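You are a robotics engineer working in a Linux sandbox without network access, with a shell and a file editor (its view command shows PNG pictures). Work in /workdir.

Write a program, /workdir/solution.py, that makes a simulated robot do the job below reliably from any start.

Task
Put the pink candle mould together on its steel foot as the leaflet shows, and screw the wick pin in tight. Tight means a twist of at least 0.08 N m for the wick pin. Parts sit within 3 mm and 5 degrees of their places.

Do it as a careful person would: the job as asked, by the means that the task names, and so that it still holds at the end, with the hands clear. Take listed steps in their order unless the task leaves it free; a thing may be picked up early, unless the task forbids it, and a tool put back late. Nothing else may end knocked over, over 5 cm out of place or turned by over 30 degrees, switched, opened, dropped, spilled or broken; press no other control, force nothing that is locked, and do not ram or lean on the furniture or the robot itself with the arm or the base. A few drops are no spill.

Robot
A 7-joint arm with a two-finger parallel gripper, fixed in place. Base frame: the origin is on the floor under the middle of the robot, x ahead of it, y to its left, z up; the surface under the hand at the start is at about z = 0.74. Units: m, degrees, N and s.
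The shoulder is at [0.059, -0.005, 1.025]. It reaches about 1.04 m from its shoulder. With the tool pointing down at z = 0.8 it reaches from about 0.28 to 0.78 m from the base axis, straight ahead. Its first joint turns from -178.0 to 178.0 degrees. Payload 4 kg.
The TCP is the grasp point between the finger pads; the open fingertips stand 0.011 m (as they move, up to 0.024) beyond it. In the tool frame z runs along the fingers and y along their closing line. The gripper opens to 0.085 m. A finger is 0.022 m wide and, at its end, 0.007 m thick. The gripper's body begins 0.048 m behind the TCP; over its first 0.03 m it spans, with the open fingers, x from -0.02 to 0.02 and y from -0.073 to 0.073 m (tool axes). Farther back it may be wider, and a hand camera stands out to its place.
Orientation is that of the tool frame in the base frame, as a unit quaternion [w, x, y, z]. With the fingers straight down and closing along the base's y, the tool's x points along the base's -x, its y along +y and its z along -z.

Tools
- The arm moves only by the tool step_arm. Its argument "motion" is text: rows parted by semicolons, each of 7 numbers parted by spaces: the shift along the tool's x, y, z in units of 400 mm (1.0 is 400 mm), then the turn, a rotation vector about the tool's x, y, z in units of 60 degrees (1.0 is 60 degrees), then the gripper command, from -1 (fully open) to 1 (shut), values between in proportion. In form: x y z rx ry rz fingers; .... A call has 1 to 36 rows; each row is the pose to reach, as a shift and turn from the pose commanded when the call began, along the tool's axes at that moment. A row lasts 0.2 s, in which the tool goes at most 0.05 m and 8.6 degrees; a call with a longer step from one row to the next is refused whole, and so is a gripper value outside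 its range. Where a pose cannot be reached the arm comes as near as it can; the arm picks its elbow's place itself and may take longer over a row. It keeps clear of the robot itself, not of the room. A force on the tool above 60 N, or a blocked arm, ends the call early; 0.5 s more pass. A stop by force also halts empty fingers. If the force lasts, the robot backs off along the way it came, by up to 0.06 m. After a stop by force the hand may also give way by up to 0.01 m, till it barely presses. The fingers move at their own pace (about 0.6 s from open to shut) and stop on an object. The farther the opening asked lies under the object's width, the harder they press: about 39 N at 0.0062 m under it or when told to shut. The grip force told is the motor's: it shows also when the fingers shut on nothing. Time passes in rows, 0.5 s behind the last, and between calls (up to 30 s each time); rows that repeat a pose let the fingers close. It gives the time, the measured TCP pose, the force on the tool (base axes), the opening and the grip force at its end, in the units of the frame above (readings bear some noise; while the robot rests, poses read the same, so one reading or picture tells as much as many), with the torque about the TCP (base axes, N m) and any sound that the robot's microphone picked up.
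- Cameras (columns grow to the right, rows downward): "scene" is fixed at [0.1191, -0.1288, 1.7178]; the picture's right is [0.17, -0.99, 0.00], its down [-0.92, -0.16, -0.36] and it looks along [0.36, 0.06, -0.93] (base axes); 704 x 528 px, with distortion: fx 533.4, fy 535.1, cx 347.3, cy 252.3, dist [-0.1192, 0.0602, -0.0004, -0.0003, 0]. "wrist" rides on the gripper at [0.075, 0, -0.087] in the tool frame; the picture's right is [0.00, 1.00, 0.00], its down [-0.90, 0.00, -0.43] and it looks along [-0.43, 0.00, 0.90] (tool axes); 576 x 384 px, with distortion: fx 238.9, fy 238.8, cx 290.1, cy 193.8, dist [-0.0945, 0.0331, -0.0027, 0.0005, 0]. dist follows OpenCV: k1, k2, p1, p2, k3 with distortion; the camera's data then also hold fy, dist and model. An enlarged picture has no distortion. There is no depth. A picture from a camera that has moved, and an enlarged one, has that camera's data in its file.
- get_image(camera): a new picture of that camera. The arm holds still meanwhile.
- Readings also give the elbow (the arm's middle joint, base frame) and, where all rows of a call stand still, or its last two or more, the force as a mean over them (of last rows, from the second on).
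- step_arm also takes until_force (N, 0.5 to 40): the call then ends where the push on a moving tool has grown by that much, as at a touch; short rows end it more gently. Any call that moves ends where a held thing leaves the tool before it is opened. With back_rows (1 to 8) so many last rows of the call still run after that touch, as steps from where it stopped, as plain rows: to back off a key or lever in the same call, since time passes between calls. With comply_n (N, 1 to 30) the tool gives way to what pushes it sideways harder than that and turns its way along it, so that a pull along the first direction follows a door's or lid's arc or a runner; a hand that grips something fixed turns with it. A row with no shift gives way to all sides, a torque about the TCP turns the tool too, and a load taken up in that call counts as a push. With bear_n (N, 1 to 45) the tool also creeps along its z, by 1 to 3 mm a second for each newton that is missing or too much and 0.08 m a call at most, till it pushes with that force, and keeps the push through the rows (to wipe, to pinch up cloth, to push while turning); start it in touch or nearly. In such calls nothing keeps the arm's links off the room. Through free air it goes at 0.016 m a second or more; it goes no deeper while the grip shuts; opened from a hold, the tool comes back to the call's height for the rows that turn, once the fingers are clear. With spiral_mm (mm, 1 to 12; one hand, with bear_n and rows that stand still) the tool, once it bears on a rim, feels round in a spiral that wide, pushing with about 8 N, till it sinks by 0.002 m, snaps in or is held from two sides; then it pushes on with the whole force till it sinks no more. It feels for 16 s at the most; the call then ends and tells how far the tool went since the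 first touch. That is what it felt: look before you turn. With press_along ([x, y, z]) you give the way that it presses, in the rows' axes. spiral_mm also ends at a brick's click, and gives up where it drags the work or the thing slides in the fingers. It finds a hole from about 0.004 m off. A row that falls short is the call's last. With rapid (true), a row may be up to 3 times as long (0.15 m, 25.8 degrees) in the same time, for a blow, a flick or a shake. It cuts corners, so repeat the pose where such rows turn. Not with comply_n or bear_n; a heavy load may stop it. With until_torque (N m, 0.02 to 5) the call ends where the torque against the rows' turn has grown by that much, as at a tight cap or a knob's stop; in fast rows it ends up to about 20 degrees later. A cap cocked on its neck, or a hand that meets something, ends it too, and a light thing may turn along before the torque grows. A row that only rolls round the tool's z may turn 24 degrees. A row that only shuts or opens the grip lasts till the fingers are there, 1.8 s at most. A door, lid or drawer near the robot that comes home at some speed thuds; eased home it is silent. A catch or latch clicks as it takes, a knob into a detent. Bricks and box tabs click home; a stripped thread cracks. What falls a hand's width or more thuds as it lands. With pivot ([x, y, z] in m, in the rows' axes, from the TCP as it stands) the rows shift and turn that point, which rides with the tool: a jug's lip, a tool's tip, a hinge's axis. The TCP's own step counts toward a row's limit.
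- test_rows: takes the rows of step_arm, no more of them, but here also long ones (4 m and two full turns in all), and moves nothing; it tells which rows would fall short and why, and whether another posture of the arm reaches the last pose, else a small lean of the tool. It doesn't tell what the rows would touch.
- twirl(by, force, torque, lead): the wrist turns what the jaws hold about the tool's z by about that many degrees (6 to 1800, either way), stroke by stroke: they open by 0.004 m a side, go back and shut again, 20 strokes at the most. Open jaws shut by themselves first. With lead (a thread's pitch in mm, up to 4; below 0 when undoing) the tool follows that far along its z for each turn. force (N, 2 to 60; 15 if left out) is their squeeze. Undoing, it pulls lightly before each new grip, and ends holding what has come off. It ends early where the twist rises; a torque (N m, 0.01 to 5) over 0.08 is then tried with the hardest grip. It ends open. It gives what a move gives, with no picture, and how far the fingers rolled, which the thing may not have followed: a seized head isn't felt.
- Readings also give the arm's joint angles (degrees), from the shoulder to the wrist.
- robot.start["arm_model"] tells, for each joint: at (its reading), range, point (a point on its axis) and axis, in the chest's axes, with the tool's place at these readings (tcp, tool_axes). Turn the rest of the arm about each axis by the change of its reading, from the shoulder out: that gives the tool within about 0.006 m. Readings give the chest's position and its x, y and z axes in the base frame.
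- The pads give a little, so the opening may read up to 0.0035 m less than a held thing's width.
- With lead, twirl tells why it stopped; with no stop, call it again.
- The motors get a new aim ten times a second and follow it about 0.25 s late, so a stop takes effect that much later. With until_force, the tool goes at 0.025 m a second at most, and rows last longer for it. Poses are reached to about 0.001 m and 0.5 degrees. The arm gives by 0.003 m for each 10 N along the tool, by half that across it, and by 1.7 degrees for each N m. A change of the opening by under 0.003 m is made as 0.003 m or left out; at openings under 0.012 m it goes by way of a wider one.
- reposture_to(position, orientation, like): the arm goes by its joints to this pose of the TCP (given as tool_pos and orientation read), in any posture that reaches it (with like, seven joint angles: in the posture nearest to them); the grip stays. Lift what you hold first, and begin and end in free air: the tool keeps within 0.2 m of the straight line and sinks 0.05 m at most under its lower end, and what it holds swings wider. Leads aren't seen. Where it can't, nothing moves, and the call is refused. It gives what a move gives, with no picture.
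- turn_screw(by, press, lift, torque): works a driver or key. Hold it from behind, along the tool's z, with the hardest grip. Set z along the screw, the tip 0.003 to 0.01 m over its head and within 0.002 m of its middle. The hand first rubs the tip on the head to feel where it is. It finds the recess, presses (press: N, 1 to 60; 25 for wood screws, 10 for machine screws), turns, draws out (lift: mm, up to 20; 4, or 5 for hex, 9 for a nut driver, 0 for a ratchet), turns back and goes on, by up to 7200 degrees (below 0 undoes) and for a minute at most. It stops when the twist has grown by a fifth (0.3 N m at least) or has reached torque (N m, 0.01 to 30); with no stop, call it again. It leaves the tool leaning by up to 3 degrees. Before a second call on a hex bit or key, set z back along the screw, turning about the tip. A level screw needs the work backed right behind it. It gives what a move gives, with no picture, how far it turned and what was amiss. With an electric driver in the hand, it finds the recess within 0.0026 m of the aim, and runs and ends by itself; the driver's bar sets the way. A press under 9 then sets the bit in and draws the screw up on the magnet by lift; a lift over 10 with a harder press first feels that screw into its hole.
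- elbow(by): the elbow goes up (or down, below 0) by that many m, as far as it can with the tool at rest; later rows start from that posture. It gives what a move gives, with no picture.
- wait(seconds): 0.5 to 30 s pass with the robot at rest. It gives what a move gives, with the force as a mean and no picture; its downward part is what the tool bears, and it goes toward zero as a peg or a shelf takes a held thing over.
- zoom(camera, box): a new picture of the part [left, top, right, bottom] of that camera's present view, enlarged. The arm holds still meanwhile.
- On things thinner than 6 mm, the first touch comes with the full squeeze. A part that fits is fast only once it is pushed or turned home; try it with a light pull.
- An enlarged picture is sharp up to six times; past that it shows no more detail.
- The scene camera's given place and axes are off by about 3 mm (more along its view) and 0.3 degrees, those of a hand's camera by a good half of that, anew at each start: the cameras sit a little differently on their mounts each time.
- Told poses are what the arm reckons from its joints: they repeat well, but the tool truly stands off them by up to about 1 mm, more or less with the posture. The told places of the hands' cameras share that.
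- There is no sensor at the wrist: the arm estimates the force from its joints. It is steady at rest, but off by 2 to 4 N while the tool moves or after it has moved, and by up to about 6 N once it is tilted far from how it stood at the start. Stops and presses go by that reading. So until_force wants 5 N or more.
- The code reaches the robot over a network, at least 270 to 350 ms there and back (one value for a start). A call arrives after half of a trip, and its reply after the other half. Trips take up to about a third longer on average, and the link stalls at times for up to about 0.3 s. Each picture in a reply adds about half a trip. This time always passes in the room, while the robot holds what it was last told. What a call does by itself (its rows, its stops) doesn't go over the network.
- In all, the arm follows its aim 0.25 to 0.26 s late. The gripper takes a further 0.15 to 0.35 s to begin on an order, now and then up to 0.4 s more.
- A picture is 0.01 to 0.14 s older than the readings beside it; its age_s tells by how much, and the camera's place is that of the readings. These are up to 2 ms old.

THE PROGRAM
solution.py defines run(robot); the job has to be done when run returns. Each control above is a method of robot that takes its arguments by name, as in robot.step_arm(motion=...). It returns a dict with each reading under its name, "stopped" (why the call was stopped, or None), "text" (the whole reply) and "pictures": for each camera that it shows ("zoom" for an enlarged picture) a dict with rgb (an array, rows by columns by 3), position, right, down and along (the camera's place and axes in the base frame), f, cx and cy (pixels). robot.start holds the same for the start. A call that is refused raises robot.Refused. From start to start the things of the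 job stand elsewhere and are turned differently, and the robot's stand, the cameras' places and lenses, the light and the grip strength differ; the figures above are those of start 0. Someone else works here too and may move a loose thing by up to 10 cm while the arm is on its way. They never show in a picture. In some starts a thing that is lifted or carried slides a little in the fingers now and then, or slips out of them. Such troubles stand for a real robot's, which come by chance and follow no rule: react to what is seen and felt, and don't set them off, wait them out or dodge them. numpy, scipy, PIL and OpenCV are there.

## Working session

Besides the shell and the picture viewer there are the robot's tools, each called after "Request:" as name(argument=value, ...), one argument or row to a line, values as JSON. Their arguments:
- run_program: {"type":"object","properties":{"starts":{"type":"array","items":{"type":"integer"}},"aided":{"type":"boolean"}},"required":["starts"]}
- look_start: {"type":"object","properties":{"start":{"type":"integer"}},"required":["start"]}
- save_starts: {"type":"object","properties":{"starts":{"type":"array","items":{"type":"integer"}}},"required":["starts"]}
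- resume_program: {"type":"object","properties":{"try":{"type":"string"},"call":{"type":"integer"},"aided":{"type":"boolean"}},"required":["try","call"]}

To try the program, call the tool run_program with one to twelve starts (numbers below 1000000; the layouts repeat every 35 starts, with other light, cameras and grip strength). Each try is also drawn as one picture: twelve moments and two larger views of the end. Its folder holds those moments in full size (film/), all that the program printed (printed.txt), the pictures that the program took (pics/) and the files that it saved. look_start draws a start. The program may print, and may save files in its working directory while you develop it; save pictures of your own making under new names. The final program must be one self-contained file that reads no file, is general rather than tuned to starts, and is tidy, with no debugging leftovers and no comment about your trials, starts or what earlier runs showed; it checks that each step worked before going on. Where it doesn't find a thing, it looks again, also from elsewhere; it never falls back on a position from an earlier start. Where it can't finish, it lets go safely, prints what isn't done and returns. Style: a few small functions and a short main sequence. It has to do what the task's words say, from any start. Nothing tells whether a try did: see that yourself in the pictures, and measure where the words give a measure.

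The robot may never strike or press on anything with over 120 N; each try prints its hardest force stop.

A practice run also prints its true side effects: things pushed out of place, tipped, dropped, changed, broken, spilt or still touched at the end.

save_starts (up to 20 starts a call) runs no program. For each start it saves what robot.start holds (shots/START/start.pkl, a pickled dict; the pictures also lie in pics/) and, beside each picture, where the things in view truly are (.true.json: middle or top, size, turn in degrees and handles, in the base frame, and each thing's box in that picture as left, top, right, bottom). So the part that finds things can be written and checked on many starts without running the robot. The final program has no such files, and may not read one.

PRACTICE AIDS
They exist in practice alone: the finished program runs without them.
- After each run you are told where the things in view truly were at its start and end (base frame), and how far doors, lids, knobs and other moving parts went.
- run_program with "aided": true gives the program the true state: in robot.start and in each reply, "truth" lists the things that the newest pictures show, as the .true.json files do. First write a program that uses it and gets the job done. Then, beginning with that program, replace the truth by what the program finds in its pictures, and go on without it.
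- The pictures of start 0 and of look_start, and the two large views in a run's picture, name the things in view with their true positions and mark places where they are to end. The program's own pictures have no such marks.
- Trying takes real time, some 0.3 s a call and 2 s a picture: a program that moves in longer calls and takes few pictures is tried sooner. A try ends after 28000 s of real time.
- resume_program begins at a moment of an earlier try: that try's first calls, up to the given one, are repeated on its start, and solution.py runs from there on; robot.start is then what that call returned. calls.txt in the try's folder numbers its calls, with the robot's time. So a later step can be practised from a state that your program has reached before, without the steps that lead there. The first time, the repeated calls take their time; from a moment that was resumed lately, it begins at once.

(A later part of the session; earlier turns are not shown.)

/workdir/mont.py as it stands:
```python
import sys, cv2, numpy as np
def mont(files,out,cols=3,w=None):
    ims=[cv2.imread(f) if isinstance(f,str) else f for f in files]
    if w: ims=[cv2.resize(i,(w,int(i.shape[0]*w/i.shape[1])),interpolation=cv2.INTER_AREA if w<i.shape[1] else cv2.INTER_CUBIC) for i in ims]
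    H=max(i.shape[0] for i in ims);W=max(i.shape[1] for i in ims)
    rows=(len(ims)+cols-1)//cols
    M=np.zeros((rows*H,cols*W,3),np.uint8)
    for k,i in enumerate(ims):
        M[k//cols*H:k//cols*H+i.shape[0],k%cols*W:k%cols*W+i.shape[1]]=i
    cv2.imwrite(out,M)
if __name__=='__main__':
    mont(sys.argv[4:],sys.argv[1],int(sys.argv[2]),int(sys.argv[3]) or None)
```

```bash
cd /workdir; cut -c1-200 runs/012_start0/log.txt | grep -v "calibrate\|<genexpr>" | head -120
```

```text
   0.0 run __init__ [ 419.7  151.3 1087.3 -180.     0.1    0.1]  w 85.2 F [0.0, 0.0, 0.0] j7 147.0  
   1.4 grip move [ 419.7  151.3 1087.3 -180.     0.1    0.1]  w 85.2 F [-0.1, 0.2, 0.3] j7 147.0  
   9.3 survey travel [ 400.  -80. 1230.    0.  -25.   -0.]  w 85.2 F [1.8, 0.1, 0.4] j7 23.5  
   9.3    locate v003 search 869 brass share 0.70 [ 559.  -135.4  740.    89.9   -0.    -0. ] d [-1.1 -0.7  0.  -0.  -0.  -0.1]
   9.3    locate v004 search 214 wood share 0.49 [570.3 129.  739.9  13.7  -0.    0. ] d [  9.1   4.9  -0.1   0.   -0.  -28.3]
   9.3    locate v002 search 808  share 1.00 [699.5 -47.6 740.1  -5.    0.    0. ] d [-9.5 87.9  0.1  0.   0.  -5. ]
   9.3    locate v005 search 461 pink share 0.83 [478.2  12.1 740.1  69.4  -0.   -0. ] d [  20.4   12.4    0.1   -0.    -0.  -110.6]
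   9.3    locate v006 search 461 pink share 0.78 [ 407.9 -175.6  740.   120.     0.    -0. ] d [ 10.7  14.1   0.   -0.    0.  -60. ]
   9.3    locate v007 search 332 blue share 0.70 [588.1   5.3 740.   82.1   0.   -0. ] d [-1.3  0.9 -0.  -0.   0.  -7.9]
   9.3    locate v008 search 292 yellow share 0.62 [425.7 -62.  740.   59.   -0.    0. ] d [ -0.6   1.3   0.    0.   -0.  -31. ]
   9.3    locate v009 search 264 red share 0.69 [ 415.3 -310.5  740.    11.    -0.     0. ] d [ -1.1   1.7  -0.   -0.   -0.  -79. ]
   9.3    locate v010 search 279 steel share 0.80 [ 514.6 -301.5  740.1  137.3    0.     0. ] d [ 0.2 -1.4  0.1 -0.   0.  47.3]
  18.6 pick travel [482.6  23.8 935.   69.4  -0.   -0. ]  w 85.2 F [-0.2, -0.6, -0.4] j7 58.4  
  19.8 pick move [482.6  23.8 880.   69.4  -0.   -0. ]  w 49.2 F [0.5, -0.8, 2.2] j7 56.7  
  19.8    locate v011 spot_again 461 pink share 0.79 [478.3  12.8 740.2  69.5   0.   -0. ] d [ 0.6  0.1  0.2 -0.   0.   0. ]
  21.2 pick move [482.6  24.5 880.2  69.5   0.   -0. ]  w 49.2 F [0.3, -0.8, 2.0] j7 56.7  
  24.0 pick move [482.7  24.5 835.2  69.5   0.   -0. ]  w 49.2 F [-1.5, -0.6, 0.7] j7 55.1  
  25.9 grip move [482.7  24.5 835.2  69.5   0.   -0. ]  w 34.8 F [-1.3, -0.5, 0.6] j7 55.0  
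  27.6 pick move [482.7  24.2 855.9  69.4   0.1   0.1] ('OFF', array([-0.3,  0.1, -0.7,  0.1, -0.1,  0.1])) w 0.0 F [0.2, -0.7, 2.0] j7 55.8 stopped in row 3: the held thing left the tool; the command
  29.5 travel move [ 482.7   24.2 1004.4   69.4    0.1    0.1]  w 0.0 F [1.0, -1.0, 1.2] j7 60.1  
  37.0 set_in travel [ 558.9 -151.9 1004.4  -90.1    0.     0. ]  w 0.0 F [-0.7, -0.1, 0.6] j7 -69.9  
  37.0 !!! Trying again: the mould half slipped out of the fingers.
  38.4 grip move [ 558.9 -151.9 1004.4  -90.1    0.     0. ]  w 12.0 F [-0.7, 0.0, 1.6] j7 -70.3  
  40.2 let_go move [ 558.9 -152.  1049.4  -90.1    0.     0. ]  w 12.0 F [-0.7, -2.0, 0.1] j7 -70.4  
  45.9 survey travel [ 400.  -80. 1230.    0.  -25.   -0.]  w 12.0 F [1.2, -0.5, 0.9] j7 22.1  
  47.9 grip move [ 400.  -80. 1230.    0.  -25.   -0.]  w 85.2 F [1.2, -0.6, 0.9] j7 22.1  
  47.9    refine v012 survey 869 brass share 0.82 [ 559.5 -135.1  740.1   90.1    0.    -0. ] d [ 0.4 -0.5  0.  -0.   0.   0.1]
  47.9    refine v012 survey 214 wood share 0.72 [570.7 129.  739.9  14.   -0.    0. ] d [ 0.4 -0.1 -0.   0.  -0.   0.3]
  47.9    refine v012 survey 461 pink share 0.49 [ 407.7 -174.6  740.   120.8    0.    -0. ] d [ 1.  -0.3  0.  -0.   0.   0.8]
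  47.9    refine v012 survey 332 blue share 0.84 [588.7   5.5 740.   82.    0.   -0. ] d [ 0.3 -0.6  0.  -0.  -0.  -0.1]
  47.9    refine v012 survey 292 yellow share 0.95 [426.1 -61.7 740.   59.   -0.    0. ] d [ 0.4 -0.2  0.   0.  -0.   0.1]
  47.9    refine v012 survey 264 red share 0.88 [ 415.6 -310.5  740.    10.8   -0.     0. ] d [ 0.2 -0.   0.  -0.   0.  -0.1]
  47.9    refine v012 survey 279 steel share 0.82 [ 514.6 -301.4  740.1  137.7    0.     0. ] d [ 0.1 -0.1 -0.   0.  -0.   0.3]
  47.9    locate v013 search 461 pink share 0.81 [485.1   8.6 740.   68.8  -0.   -0. ] d [  19.6   12.     0.    -0.     0.  -111.2]
  52.6 pick travel [489.5  20.2 935.   68.8  -0.   -0. ]  w 85.2 F [2.0, -0.3, 0.6] j7 58.5  
  53.8 pick move [489.5  20.2 880.   68.8  -0.   -0. ]  w 49.2 F [0.9, -0.2, 1.1] j7 56.9  
  53.8    locate v014 spot_again 461 pink share 0.77 [485.    8.8 740.2  68.8  -0.   -0. ] d [ 0.2  0.1  0.1 -0.  -0.  -0. ]
  55.3 pick move [489.4  20.5 880.1  68.8  -0.   -0. ]  w 49.2 F [1.0, -0.5, 1.0] j7 56.9  
  57.9 pick move [489.4  20.5 835.1  68.8  -0.   -0. ]  w 49.2 F [0.5, -0.8, 0.8] j7 55.3  
  59.8 grip move [489.4  20.5 835.1  68.8  -0.   -0. ]  w 34.8 F [0.5, -0.7, 0.6] j7 55.3  
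  61.1 pick move [489.4  20.5 855.1  68.8  -0.   -0. ]  w 35.1 F [1.5, -0.3, 0.4] j7 56.0  
  61.9 travel move [488.4  20.8 862.6  68.8  -0.   -0.2] ('OFF', array([ -0.1,  -1.2, 141.8,  -0.1,   0. ,   0. ])) w 0.0 F [0.1, 0.3, -0.2] j7 56.2 stopped in row 1: the held thing left the tool; the
  69.2 set_in travel [ 558.9 -151.9 1004.4  -90.1    0.     0. ]  w 0.0 F [0.2, -0.7, -0.6] j7 -70.4  
  69.2 !!! Trying again: the mould half slipped out of the fingers.
  70.6 grip move [ 558.9 -151.9 1004.4  -90.1    0.     0. ]  w 12.0 F [0.1, -0.6, -0.6] j7 -70.4  
  72.4 let_go move [ 558.9 -152.  1049.4  -90.1    0.     0. ]  w 12.0 F [0.2, -0.5, 1.6] j7 -70.5  
  78.1 survey travel [ 400.  -80. 1230.    0.  -25.   -0.]  w 12.0 F [1.1, 0.7, 0.0] j7 22.1  
  80.1 grip move [ 400.  -80. 1230.    0.  -25.   -0.]  w 84.9 F [1.1, 0.7, 0.1] j7 22.1  
  80.1    refine v015 survey 869 brass share 0.80 [ 559.6 -134.8  740.    90.1   -0.    -0. ] d [ 0.7 -0.6  0.  -0.  -0.   0.1]
  80.1    refine v015 survey 214 wood share 0.70 [570.6 129.2 739.9  14.1  -0.    0. ] d [ 0.4  0.1 -0.   0.  -0.   0.4]
  80.1    refine v015 survey 461 pink share 0.51 [ 407.5 -174.6  740.   120.4    0.    -0. ] d [ 1.1 -0.1  0.   0.   0.   0.5]
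  80.1    refine v015 survey 332 blue share 0.86 [588.7   5.8 740.   82.    0.   -0. ] d [ 0.6 -0.5  0.  -0.  -0.  -0.1]
  80.1    refine v015 survey 292 yellow share 0.95 [426.1 -61.6 740.   59.   -0.    0. ] d [ 0.6 -0.2  0.   0.  -0.  -0. ]
  80.1    refine v015 survey 264 red share 0.91 [ 415.5 -310.3  740.    10.9   -0.     0. ] d [ 0.2  0.2  0.  -0.   0.  -0. ]
  80.1    refine v015 survey 279 steel share 0.80 [ 514.8 -301.1  740.1  137.4    0.     0. ] d [ 0.1 -0.4 -0.   0.  -0.   0. ]
  80.1    locate v016 search 461 pink share 0.85 [483.6   5.6 740.   70.5  -0.   -0. ] d [  19.    11.     0.    -0.     0.  -109.5]
  84.9 pick travel [487.8  17.3 935.   70.5  -0.   -0. ]  w 84.9 F [0.9, -0.5, 0.5] j7 60.4  
  86.1 pick move [487.8  17.3 880.   70.5  -0.   -0. ]  w 48.9 F [-1.7, -1.0, -0.5] j7 58.7  
  86.1    locate v017 spot_again 461 pink share 0.80 [483.3   5.7 740.2  70.5  -0.   -0. ] d [ 0.1  0.4  0.2 -0.  -0.   0. ]
  87.6 pick move [487.4  17.5 880.1  70.5  -0.   -0. ]  w 48.9 F [-1.3, -0.7, -0.7] j7 58.7  
  90.4 pick move [487.4  17.5 835.1  70.5  -0.   -0. ]  w 48.9 F [0.1, -0.8, 1.0] j7 57.0  
  91.8 grip move [487.4  17.5 835.1  70.5  -0.   -0. ]  w 34.8 F [-0.1, -0.9, 0.9] j7 57.3  
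  93.2 pick move [487.4  17.5 855.1  70.5  -0.   -0. ]  w 33.3 F [-0.3, -1.5, -1.2] j7 58.0  
  94.2 travel move [486.8  18.2 909.4  70.8  -0.1  -0.2] ('OFF', array([ 0.4, -0.8, 95. , -0.2,  0.1, -0.3])) w 0.0 F [-0.6, -0.5, 0.9] j7 60.6 stopped in row 2: the held thing left the tool; the comm
 101.8 set_in travel [ 558.9 -151.9 1004.4  -90.1    0.     0. ]  w 0.0 F [0.9, -0.8, 0.3] j7 -70.0  
 101.8 !!! Trying again: the mould half slipped out of the fingers.
 103.2 grip move [ 558.9 -151.9 1004.4  -90.1    0.     0. ]  w 12.0 F [1.3, -0.4, 0.2] j7 -70.4  
 105.0 let_go move [ 558.9 -152.  1049.4  -90.1    0.     0. ]  w 12.0 F [0.6, -0.6, 0.4] j7 -70.6  
 110.6 survey travel [ 400.  -80. 1230.    0.  -25.   -0.]  w 12.0 F [0.7, -0.3, 0.3] j7 22.3  
 112.4 grip move [ 400.  -80. 1230.    0.  -25.   -0.]  w 85.2 F [0.7, -0.2, 0.2] j7 22.3  
 112.4    refine v018 survey 869 brass share 0.81 [ 558.8 -135.1  740.1   89.7    0.    -0. ] d [ 0.3  0.1  0.1 -0.   0.  -0.2]
 112.4    refine v018 survey 214 wood share 0.72 [570.4 129.3 739.9  14.1  -0.    0. ] d [ 0.2  0.2 -0.   0.  -0.   0.4]
 112.4    refine v018 survey 461 pink share 0.52 [ 407.8 -174.2  740.   121.2    0.    -0. ] d [ 1.3 -0.5  0.  -0.   0.   1.2]
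 112.4    refine v018 survey 332 blue share 0.84 [588.5   5.8 740.   81.9  -0.   -0. ] d [ 0.6 -0.3  0.  -0.  -0.  -0.1]
 112.4    refine v018 survey 292 yellow share 0.94 [425.9 -61.5 740.   59.1  -0.    0. ] d [ 0.6  0.   0.   0.  -0.   0.1]
 112.4    refine v018 survey 264 red share 0.89 [ 415.4 -310.2  740.    10.9   -0.     0. ] d [ 0.1  0.3  0.  -0.   0.  -0.1]
 112.4    refine v018 survey 279 steel share 0.84 [ 514.6 -300.9  740.1  137.1    0.     0. ] d [ 0.4 -0.4 -0.   0.  -0.  -0.2]
 112.4    locate v019 search 461 pink share 0.82 [480.3   5.4 740.   72.6   0.   -0. ] d [  18.3   11.2   -0.    -0.     0.  -107.4]
 117.4 pick travel [484.   17.3 935.   72.6   0.   -0. ]  w 85.2 F [0.2, -1.5, 0.7] j7 63.3  
 118.6 pick move [484.   17.3 879.9  72.6   0.   -0. ]  w 49.2 F [1.1, -0.2, 1.0] j7 61.7  
 118.6    locate v020 spot_again 461 pink share 0.78 [480.1   5.8 740.2  72.6   0.   -0. ] d [ 0.3  0.3  0.2 -0.   0.   0. ]
 120.1 pick move [483.8  17.7 880.1  72.6   0.   -0. ]  w 49.2 F [1.7, -1.1, -0.1] j7 61.6  
 122.9 pick move [483.8  17.7 835.1  72.6   0.   -0. ]  w 49.2 F [1.3, -0.5, 1.9] j7 60.0  
 124.8 grip move [483.8  17.7 835.1  72.6   0.   -0. ]  w 35.1 F [1.2, -1.2, 2.6] j7 60.0  
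 126.1 pick move [483.8  17.7 855.1  72.6   0.   -0. ]  w 35.1 F [0.4, -0.6, -0.9] j7 60.6  
 128.1 travel move [ 483.8   17.7 1004.4   72.6    0.    -0. ]  w 35.1 F [0.0, -0.1, 0.1] j7 64.6  
 135.8 set_in travel [ 558.9 -151.9 1004.4  -90.1    0.     0. ]  w 35.1 F [0.9, -0.7, -0.5] j7 -70.3  
 135.8    locate v021 measure 461 pink share 0.79 [ 559.3 -151.8 1004.3  -90.3   -0.  -179.9] d [ 0.  -0.1 -0.2 -0.1 -0.2  0.5]
 135.8    locate v021 measure 869  share 0.69 [ 558.9 -135.6  740.1   89.9   -0.    -0. ] d [-0.2  0.1  0.1 -0.   0.  -0. ]
 137.7 set_in move [ 558.8 -152.1 1004.2  -89.6   -0.2    0.1]  w 35.1 F [1.0, -0.7, -0.5] j7 -70.3  
 143.8 set_in move [ 558.8 -152.1  871.9  -89.6   -0.2    0.1]  w 35.1 F [0.9, -1.0, 0.6] j7 -69.6  
 143.8    locate v022 measure 461 pink share 0.84 [ 559.1 -151.8  871.9  -89.8    0.2  180. ] d [-0.1  0.   0.1 -0.   0.  -0. ]
 143.8    locate v022 measure 869  share 0.41 [ 559.  -133.   739.9   89.8   -0.    -0. ] d [ 2.6 -0.  -0.2  0.  -0.  -0. ]
 146.0 set_in move [ 558.8 -145.7  871.8  -89.7   -0.2    0.1]  w 35.1 F [0.3, -0.5, 0.1] j7 -70.6  
 147.7 set_in move [ 558.3 -145.6  868.9  -89.8   -0.3    0.2] ('OFF', array([ -0.1,   0.5, -18.2,   0. ,   0.2,   0.1])) w 35.1 F [0.6, -0.6, 0.5] j7 -70.5 stopped in row 5: the force on the tool cha
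 148.7 set_in move [ 558.8 -145.7  871.8  -89.7   -0.2    0.1]  w 35.1 F [1.1, -0.2, -1.5] j7 -70.5  
 149.7 set_in move [ 558.8 -149.5  871.8  -89.7   -0.2    0.1]  w 35.1 F [0.2, 0.3, -0.8] j7 -70.1  
 150.7 set_in move [ 558.8 -149.5  871.7  -89.7   -0.2    0.1]  w 35.1 F [0.2, 0.3, -0.8] j7 -70.1  
 150.7    locate v023 measure 461 pink share 0.82 [ 559.2 -149.6  871.8  -89.9   -0.2 -179.8] d [ 0.1  0.1 -0.1  0.1 -0.   0. ]
 150.7    locate v023 measure 869  share 0.49 [ 558.6 -135.4  739.9   90.    -0.    -0. ] d [-2.5  0.3  0.  -0.  -0.   0.1]
 152.4 set_in move [ 558.6 -148.2  871.7  -89.6   -0.2    0. ]  w 35.1 F [0.7, -0.4, -0.4] j7 -69.8  
 154.8 set_in move [ 558.6 -148.2  850.7  -89.6   -0.2    0. ]  w 35.1 F [1.5, 0.3, 1.1] j7 -69.5  
 156.2 grip move [ 558.6 -148.2  850.7  -89.6   -0.2    0. ]  w 47.1 F [1.9, 0.1, 0.3] j7 -69.5  
 157.9 check_seated move [ 558.6 -148.   895.7  -89.6   -0.2    0. ]  w 47.1 F [-0.2, -0.3, 0.1] j7 -69.7  
 157.9    refine v024 check_seated 869  share 0.68 [ 558.9 -135.3  739.8   89.9   -0.    -0. ] d [ 0.1 -0.3 -0.2  0.  -0.  -0.1]
 157.9    refine v024 check_seated 461 pink share 0.83 [ 558.4 -135.8  756.3  -89.9    0.     0.1] d [ 0.5 -0.5  0.5  0.1  0.   0.2]
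 159.7 travel move [ 558.6 -148.1  935.   -89.4   -0.2    0.1]  w 85.2 F [0.8, -1.7, 0.9] j7 -69.9  
 165.3 survey travel [ 400.  -80. 1230.    0.  -25.   -0.]  w 85.2 F [1.9, -0.9, 0.6] j7 22.3  
 165.3    refine v025 survey 1330 brass share 0.75 [ 559.2 -135.3  739.9   89.8   -0.    -0. ] d [ 0.  -0.3  0.1 -0.  -0.  -0.1]
 165.3    refine v025 survey 214 wood share 0.65 [570.9 129.2 739.9  14.1  -0.    0. ] d [ 0.6  0.  -0.   0.  -0.   0.5]
 165.3    refine v025 survey 461 pink share 0.51 [ 407.9 -174.3  740.   120.9    0.    -0. ] d [ 1.1 -0.6  0.  -0.   0.   0.9]
 165.3    refine v025 survey 332 blue share 0.82 [588.9   5.8 740.   82.   -0.   -0. ] d [ 0.6 -0.7  0.  -0.  -0.  -0.1]
 165.3    refine v025 survey 292 yellow share 0.94 [426.2 -61.5 740.   58.8  -0.    0. ] d [ 0.7 -0.1  0.   0.  -0.  -0.2]
 165.3    refine v025 survey 264 red share 0.89 [ 415.5 -310.3  740.    11.1   -0.     0. ] d [ 0.2  0.2  0.  -0.   0.   0.2]
 165.3    refine v025 survey 279 steel share 0.80 [ 514.7 -301.1  740.1  136.9    0.     0. ] d [ 0.2 -0.4 -0.   0.  -0.  -0.5]
 173.1 pick travel [ 401.6 -164.8  935.   120.     0.    -0. ]  w 85.2 F [1.4, -0.5, 1.2] j7 138.4  
 174.7 pick move [ 401.6 -164.8  880.   120.     0.    -0. ]  w 49.2 F [0.7, -0.4, 0.8] j7 135.9  
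 174.7    locate v026 spot_again 461 pink share 0.80 [ 407.8 -175.5  740.1  119.9    0.    -0. ] d [ 0.2  0.   0.1  0.   0.  -0. ]
 176.2 pick move [ 401.5 -164.5  880.   119.9    0.    -0. ]  w 49.2 F [1.2, -1.3, 1.7] j7 135.3  
 179.0 pick move [ 401.5 -164.6  835.   119.9    0.    -0. ]  w 49.2 F [0.9, -0.1, 1.4] j7 132.7  
```

View /workdir/runs/012_start0/film.png

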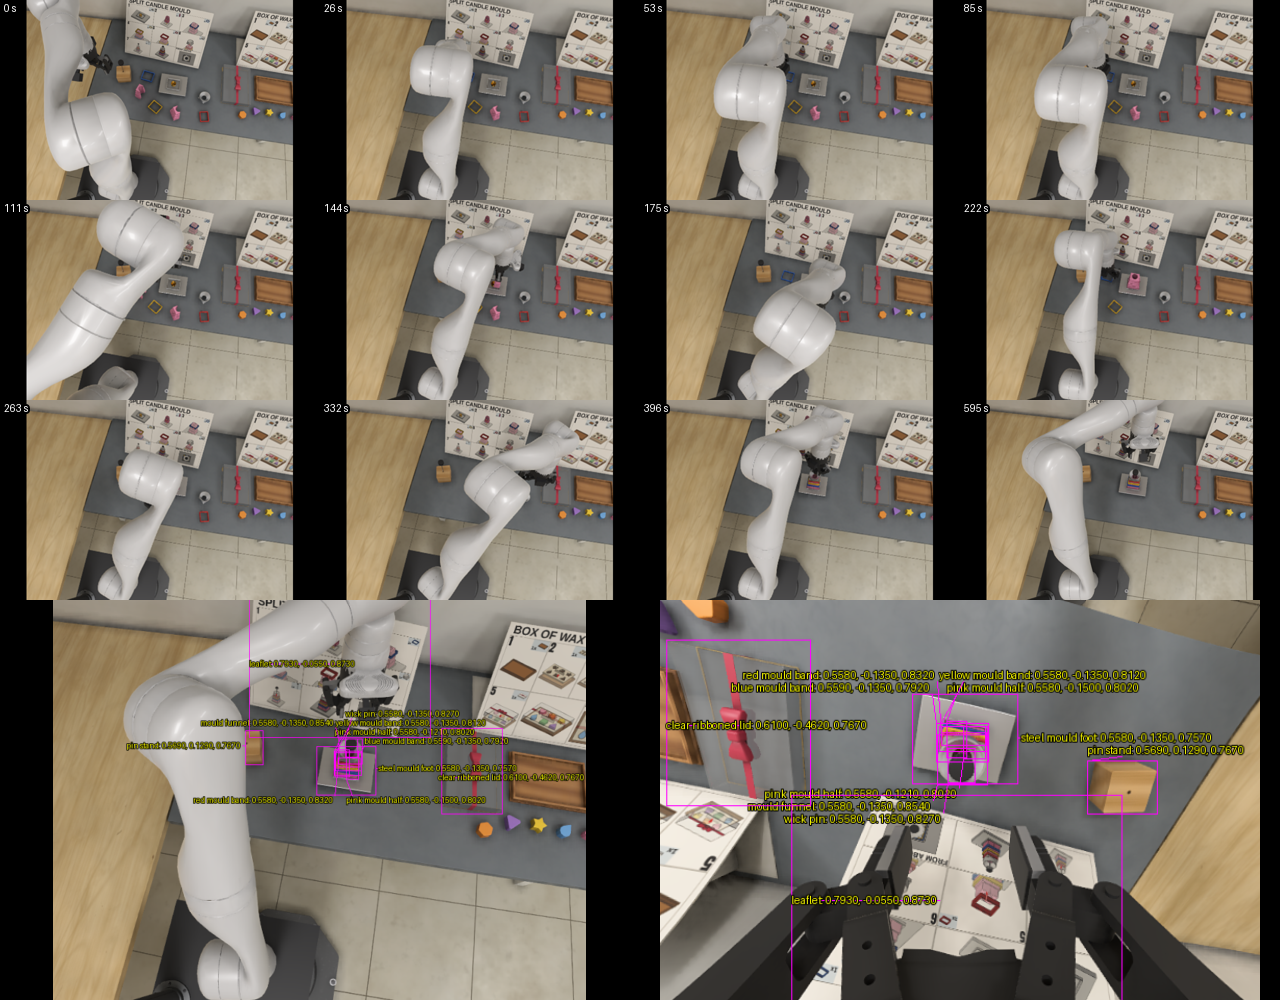

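```bash
cd /workdir; cut -c1-190 runs/012_start0/log.txt | grep -v "calibrate\|refine v... survey" | awk '$1>179' | grep -E "measure|spot_again|check_seated [0-9]|OFF|!!!|screw_in|genexpr|knob|grip" | awk '!/genexpr/ || $1>380 || n++<3'
```

```text
 180.9 grip move [ 401.5 -164.6  835.   119.9    0.    -0. ]  w 34.8 F [0.5, -0.1, 1.9] j7 132.7  
 186.9    locate v027 measure 461 pink share 0.77 [ 559.5 -119.1 1005.    90.    -0.3  179.9] d [-0.1 -0.  -0.4 -0.1  0.3  0.1]
 186.9    locate v027 measure 1330  share 0.60 [ 558.7 -135.3  739.9   89.9   -0.    -0. ] d [ 0.   0.3  0.1 -0.  -0.  -0.1]
 195.0    locate v028 measure 461 pink share 0.81 [ 558.7 -118.8  871.    89.6    0.5  180. ] d [ 0.  -0.   0.  -0.  -0.1  0. ]
 195.0    locate v028 measure 1330  share 0.44 [ 558.8 -137.   739.4   89.9    0.    -0. ] d [-1.7 -0.1 -0.5 -0.   0.   0. ]
 200.9 grip move [ 558.7 -124.1  850.    90.     0.2    0.1]  w 46.5 F [1.2, 0.5, 1.2] j7 106.5  
 202.7    refine v029 check_seated 1330  share 0.47 [ 559.1 -137.4  739.6   90.2    0.    -0. ] d [-0.5 -0.4  0.2  0.  -0.   0.3]
 202.7    refine v029 check_seated 461 pink share 0.83 [ 559.1 -135.9  756.4   90.     0.1   -0. ] d [ 1.5 -0.   0.8 -0.   0.  -0.1]
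 215.8    locate v031 spot_again 332 blue share 0.97 [588.    5.7 740.   82.1   0.   -0. ] d [ 0.4  0.2  0.  -0.  -0.  -0. ]
 222.3 grip move [588.    5.7 760.9  -7.9  -0.   -0. ]  w 62.1 F [0.9, -1.8, 3.8] j7 -5.8  
 228.4    locate v032 measure 332 blue share 0.81 [ 559.9 -137.   930.     0.1    0.   179.9] d [ 0.7  0.   0.7  0.  -0.1 -0. ]
 228.4    locate v032 measure 1791  share 0.52 [ 558.4 -135.5  739.8   89.8   -0.1   -0. ] d [ 2.   0.7  0.3 -0.  -0.1 -0.4]
 233.5    locate v033 measure 332 blue share 0.80 [ 557.9 -136.3  873.1    0.1    0.   179.9] d [-0.   0.   0.1  0.  -0.   0. ]
 233.5    locate v033 measure 1791  share 0.54 [ 558.6 -135.5  739.7   89.8   -0.2    0. ] d [-0.  -0.2 -0.1  0.  -0.1  0.1]
 241.7 grip move [ 558.  -135.7  807.3   -0.2   -0.1    0.2]  w 74.1 F [1.3, -0.7, 0.1] j7 24.1  
 244.5    refine v034 check_seated 1791  share 0.55 [ 558.6 -135.5  739.3   89.8   -0.2   -0. ] d [-0.   0.  -0.4 -0.   0.  -0.1]
 244.5    refine v034 check_seated 332 blue share 0.74 [ 559.1 -135.5  785.8   89.5   -0.1   -0.2] d [ 0.2 -0.5  0.5 -0.2  0.1 -0.2]
 255.8    locate v036 spot_again 292 yellow share 0.88 [425.4 -62.  740.   59.   -0.   -0. ] d [-0.1  0.2 -0.  -0.   0.   0. ]
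 261.9 grip move [425.4 -62.  762.  -31.   -0.    0. ]  w 56.7 F [2.3, -0.9, 2.0] j7 -38.9  
 268.7    locate v037 measure 292 yellow share 0.85 [ 558.7 -135.8  931.4   -0.6   -0.5 -179.8] d [-0.5  0.   0.1 -0.   0.3  0. ]
 268.7    locate v037 measure 2123  share 0.63 [ 558.6 -135.3  739.5   89.6   -0.2    0. ] d [ 0.3  0.   0.2  0.  -0.  -0.1]
 273.7    locate v038 measure 292 yellow share 0.80 [ 558.5 -135.7  871.3   -0.1    0.1 -179.8] d [-0.   0.   2.5  0.1  0.1  0.1]
 273.7    locate v038 measure 2123  share 0.56 [ 558.5 -135.3  739.7   89.8   -0.2    0.1] d [-0.   0.1  0.2  0.  -0.   0.2]
 280.8 grip move [ 559.2 -135.6  830.4   -0.1    0.5    0.2]  w 68.7 F [0.1, -1.1, 1.1] j7 23.5  
 283.1    refine v039 check_seated 2123  share 0.49 [ 559.1 -135.5  739.5   89.8   -0.2    0. ] d [-0.3 -0.6 -0.2 -0.1  0.  -0.1]
 283.1    refine v039 check_seated 292 yellow share 0.91 [ 559.4 -136.   806.5   89.9   -0.2   -0.6] d [-0.2 -0.4  1.1 -0.6 -0.   0.1]
 295.6    locate v041 spot_again 264 red share 0.95 [ 415.3 -310.3  740.    11.    -0.     0. ] d [ 0.   0.2 -0.   0.   0.   0. ]
 301.9 grip move [ 415.3 -310.3  763.   -79.     0.     0. ]  w 51.9 F [1.9, -0.8, 1.2] j7 -50.5  
 309.7    locate v042 measure 264 red share 0.88 [ 559.4 -136.3  931.9   -0.3    0.1 -179.7] d [-0.7  0.   0.7  0.   0.   0.2]
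 309.7    locate v042 measure 2415  share 0.62 [ 558.7 -135.5  739.4   89.9   -0.2    0.1] d [-0.   0.4 -0.   0.1 -0.   0.2]
 314.6    locate v043 measure 264 red share 0.87 [ 559.  -136.1  875.3   -0.2    0.2 -179.7] d [-0.1 -0.   0.1 -0.  -0.   0.1]
 314.6    locate v043 measure 2415  share 0.60 [ 558.7 -135.3  739.7   89.9   -0.2    0.1] d [ 0.3 -0.   0.3 -0.   0.  -0.1]
 320.4 grip move [ 559.6 -135.7  849.5    0.2    0.     0.3]  w 63.9 F [1.4, -0.5, 1.1] j7 23.5  
 322.4    refine v044 check_seated 2415  share 0.54 [ 558.7 -135.4  739.6   89.8   -0.2    0. ] d [-0.1 -0.  -0.2 -0.1  0.  -0.1]
 322.4    refine v044 check_seated 264 red share 0.77 [ 558.9 -135.7  825.9   90.1   -0.5    0.3] d [ 0.  -0.1  0.4  0.3 -0.3  0.3]
 333.6    locate v046 spot_again 279 steel share 0.82 [ 514.7 -301.5  740.6  137.4    0.     0. ] d [ -0.    0.6   0.5   0.   -0.  -89.9]
 340.0 grip move [ 514.7 -301.5  772.8    2.4    0.    -0. ]  w 51.9 F [1.5, 0.0, -0.2] j7 38.1  
 347.2    locate v047 measure 279 steel share 0.79 [ 559.1 -136.1  942.6  -45.1    0.  -179.9] d [ 0.1 -0.   0.5  0.1  0.   0.3]
 347.2    locate v047 measure 2679  share 0.73 [ 559.  -135.6  739.9   89.9   -0.2   -0.1] d [-0.1 -0.3  0.3 -0.1 -0.   0.1]
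 352.1    locate v048 measure 279 steel share 0.78 [ 558.9 -136.1  884.   -45.5   -0.2  179.9] d [ 0.2 -0.  -0.2 -0.2  0.2  0.1]
 352.1    locate v048 measure 2679  share 0.66 [ 559.2 -135.3  739.6   89.9   -0.2   -0.1] d [ 0.2 -0.2 -0.3 -0.   0.  -0. ]
 356.7 grip move [ 558.8 -135.6  872.   -44.7    0.3    0.3]  w 64.5 F [0.5, -0.1, 1.5] j7 -20.9  
 358.5    refine v049 check_seated 2679  share 0.67 [ 558.9 -135.4  739.5   90.    -0.2   -0.1] d [-0.1  0.4 -0.1 -0.  -0.   0.1]
 358.5    refine v049 check_seated 279 steel share 0.78 [ 559.3 -135.8  841.1   90.4   -0.2    0.2] d [-0.  -0.6  1.6  0.3  0.1  0.5]
 370.3    locate v051 spot_again 214 wood share 0.71 [569.7 128.8 739.9  13.6  -0.    0. ] d [-0.6 -0.1 -0.1 -0.  -0.  -0. ]
 370.3    refine v051 <genexpr> 923  share 0.07 [569.7 128.6 749.5  13.7  -2.3  -2.1] d [-0.  -0.2  0.  -0.1 -0.3  0. ]
 370.3    refine v051 <genexpr> 923  share 0.48 [569.7 128.9 749.5  13.7  -1.6   1.5] d [0.  0.1 0.  1.5 0.4 0. ]
 370.3    refine v051 <genexpr> 923  share 0.48 [569.7 128.9 749.5  13.7  -1.    1.4] d [ 0.   0.  -0.  -0.6  1.   0. ]
 376.2 grip move [571.7 125.8 894.5  13.6   0.5   1.4]  w 25.5 F [1.8, 0.3, 2.2] j7 3.7  
 382.0    locate v052 measure 923  share 0.88 [ 556.9 -135.7 1051.4  -30.    -2.9 -179.6] d [-2.3  0.   1.8  0.2  2.8  0.1]
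 382.0    locate v052 measure 2958  share 0.73 [ 559.  -135.5  739.6   89.9   -0.2   -0. ] d [-0.1 -0.2  0.1  0.1  0.1 -0. ]
 385.8    locate v053 measure 923  share 0.89 [ 560.7 -136.2 1019.   -30.6    3.2 -180. ] d [-0.  -0.   0.  -0.  -0.2  0.3]
 385.8    locate v053 measure 2958  share 0.73 [ 558.9 -135.1  739.7   90.    -0.1    0. ] d [0.4 0.1 0.1 0.1 0.  0.1]
 396.7 grip move [ 561.2 -136.6  907.4  -29.6    2.7   -0.1]  w 38.1 F [1.6, -1.2, 0.1] j7 -7.5  
 398.2 grip move [ 561.2 -136.6  907.4  -29.6    2.7   -0.1]  w 41.1 F [1.6, -1.2, 0.1] j7 -7.5  
 398.2    refine v054 knob_pose 2958  share 0.60 [ 558.6 -135.3  739.5   90.1   -0.1    0.1] d [-0.2  0.3 -0.2  0.1  0.   0.1]
 398.2    refine v054 <genexpr> 923  share 0.54 [ 558.7 -135.4  761.9   90.1   -0.3    0.7] d [-0.  -0.   5.3  0.5 -0.2 -0. ]
 398.2    refine v054 <genexpr> 923  share 0.49 [ 558.7 -135.4  760.5   90.1    0.1    0.1] d [-0.   0.   2.   0.   0.2 -0. ]
 398.2    refine v054 <genexpr> 923  share 0.68 [ 558.7 -135.4  762.5   90.1   -0.5    0.9] d [-0.  -0.   2.   0.7 -0.4  0. ]
 398.2    refine v054 <genexpr> 923  share 0.58 [ 558.7 -135.4  765.9   90.1   -0.5    0.8] d [-0.  -0.   3.3  0.7 -0.4 -0. ]
 399.8 screw_in move [ 560.9 -136.6  909.5  -29.4    0.    -0. ]  w 41.1 F [0.8, -1.2, -0.3] j7 -7.5  
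 463.9 run screw_in [ 558.2 -135.1  909.2  140.7    1.1    0.2]  w 38.4 F [-0.5, -0.1, 0.1] j7 -173.9  ['fingers rolled: 910.0']
 535.7 run screw_in [ 557.9 -135.1  907.6  140.8    0.7    0.5]  w 38.4 F [0.6, -0.3, 0.8] j7 -174.3  ['fingers rolled: 900.0']
 576.3 run screw_in [ 558.4 -134.8  907.7 -163.5   -0.7    0.6]  w 38.7 F [1.2, 0.0, 0.1] j7 -126.6 the twist at the wrist rose to the torque asked for ['fingers rolled: 322.0']
 588.1 run screw_in [ 557.9 -135.1  907.8 -167.9   -0.8    0.3]  w 38.1 F [2.0, -0.1, 0.5] j7 -130.3 the twist at the wrist rose to the torque asked for ['fingers rolled: 2.0']
 589.5 screw_in move [ 557.9 -135.1  937.8 -167.9   -0.8    0.3]  w 41.1 F [1.5, 0.4, 0.2] j7 -131.5  
 589.5    refine v055 knob_pose 2958  share 0.59 [ 559.1 -135.4  739.5   90.1   -0.1   -0. ] d [-0.1 -0.5 -0.1 -0.1  0.   0. ]
 589.5    refine v055 <genexpr> 923  share 0.52 [ 559.1 -135.4  754.7   90.1    0.     0.2] d [ 0.  -0.  -1.8  0.2  0.1 -0. ]
 589.5    refine v055 <genexpr> 923  share 0.53 [ 559.1 -135.4  755.    90.1    0.     0.1] d [ 0.  -0.  -3.5  0.1  0.1 -0. ]
 589.5    refine v055 <genexpr> 923  share 0.48 [ 559.1 -135.4  758.7   90.1   -0.2   -0.5] d [ 0.   0.  -1.8 -0.5 -0.1  0. ]
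 589.5    refine v055 <genexpr> 923  share 0.57 [ 559.  -135.5  763.4   90.1   -0.1   -1.1] d [-0.1  0.   0.9 -1.1 -0.  -0. ]
 589.5 !!! Stopped: the wick pin is tight before it is all the way down. Not done: wick pin.
 591.5 grip move [ 558.2 -135.4  938.1 -167.9   -0.8    0.3]  w 53.1 F [1.5, 0.5, 0.1] j7 -131.5  
```

```bash
cd /workdir/runs/012_start0; ls v*.jpg | tail -1; python3 ../../mont.py /tmp/a.png 4 450 v002.jpg v004.jpg v021.jpg v022.jpg $(ls v*.jpg | tail -8)
```

```text
v055.jpg
```

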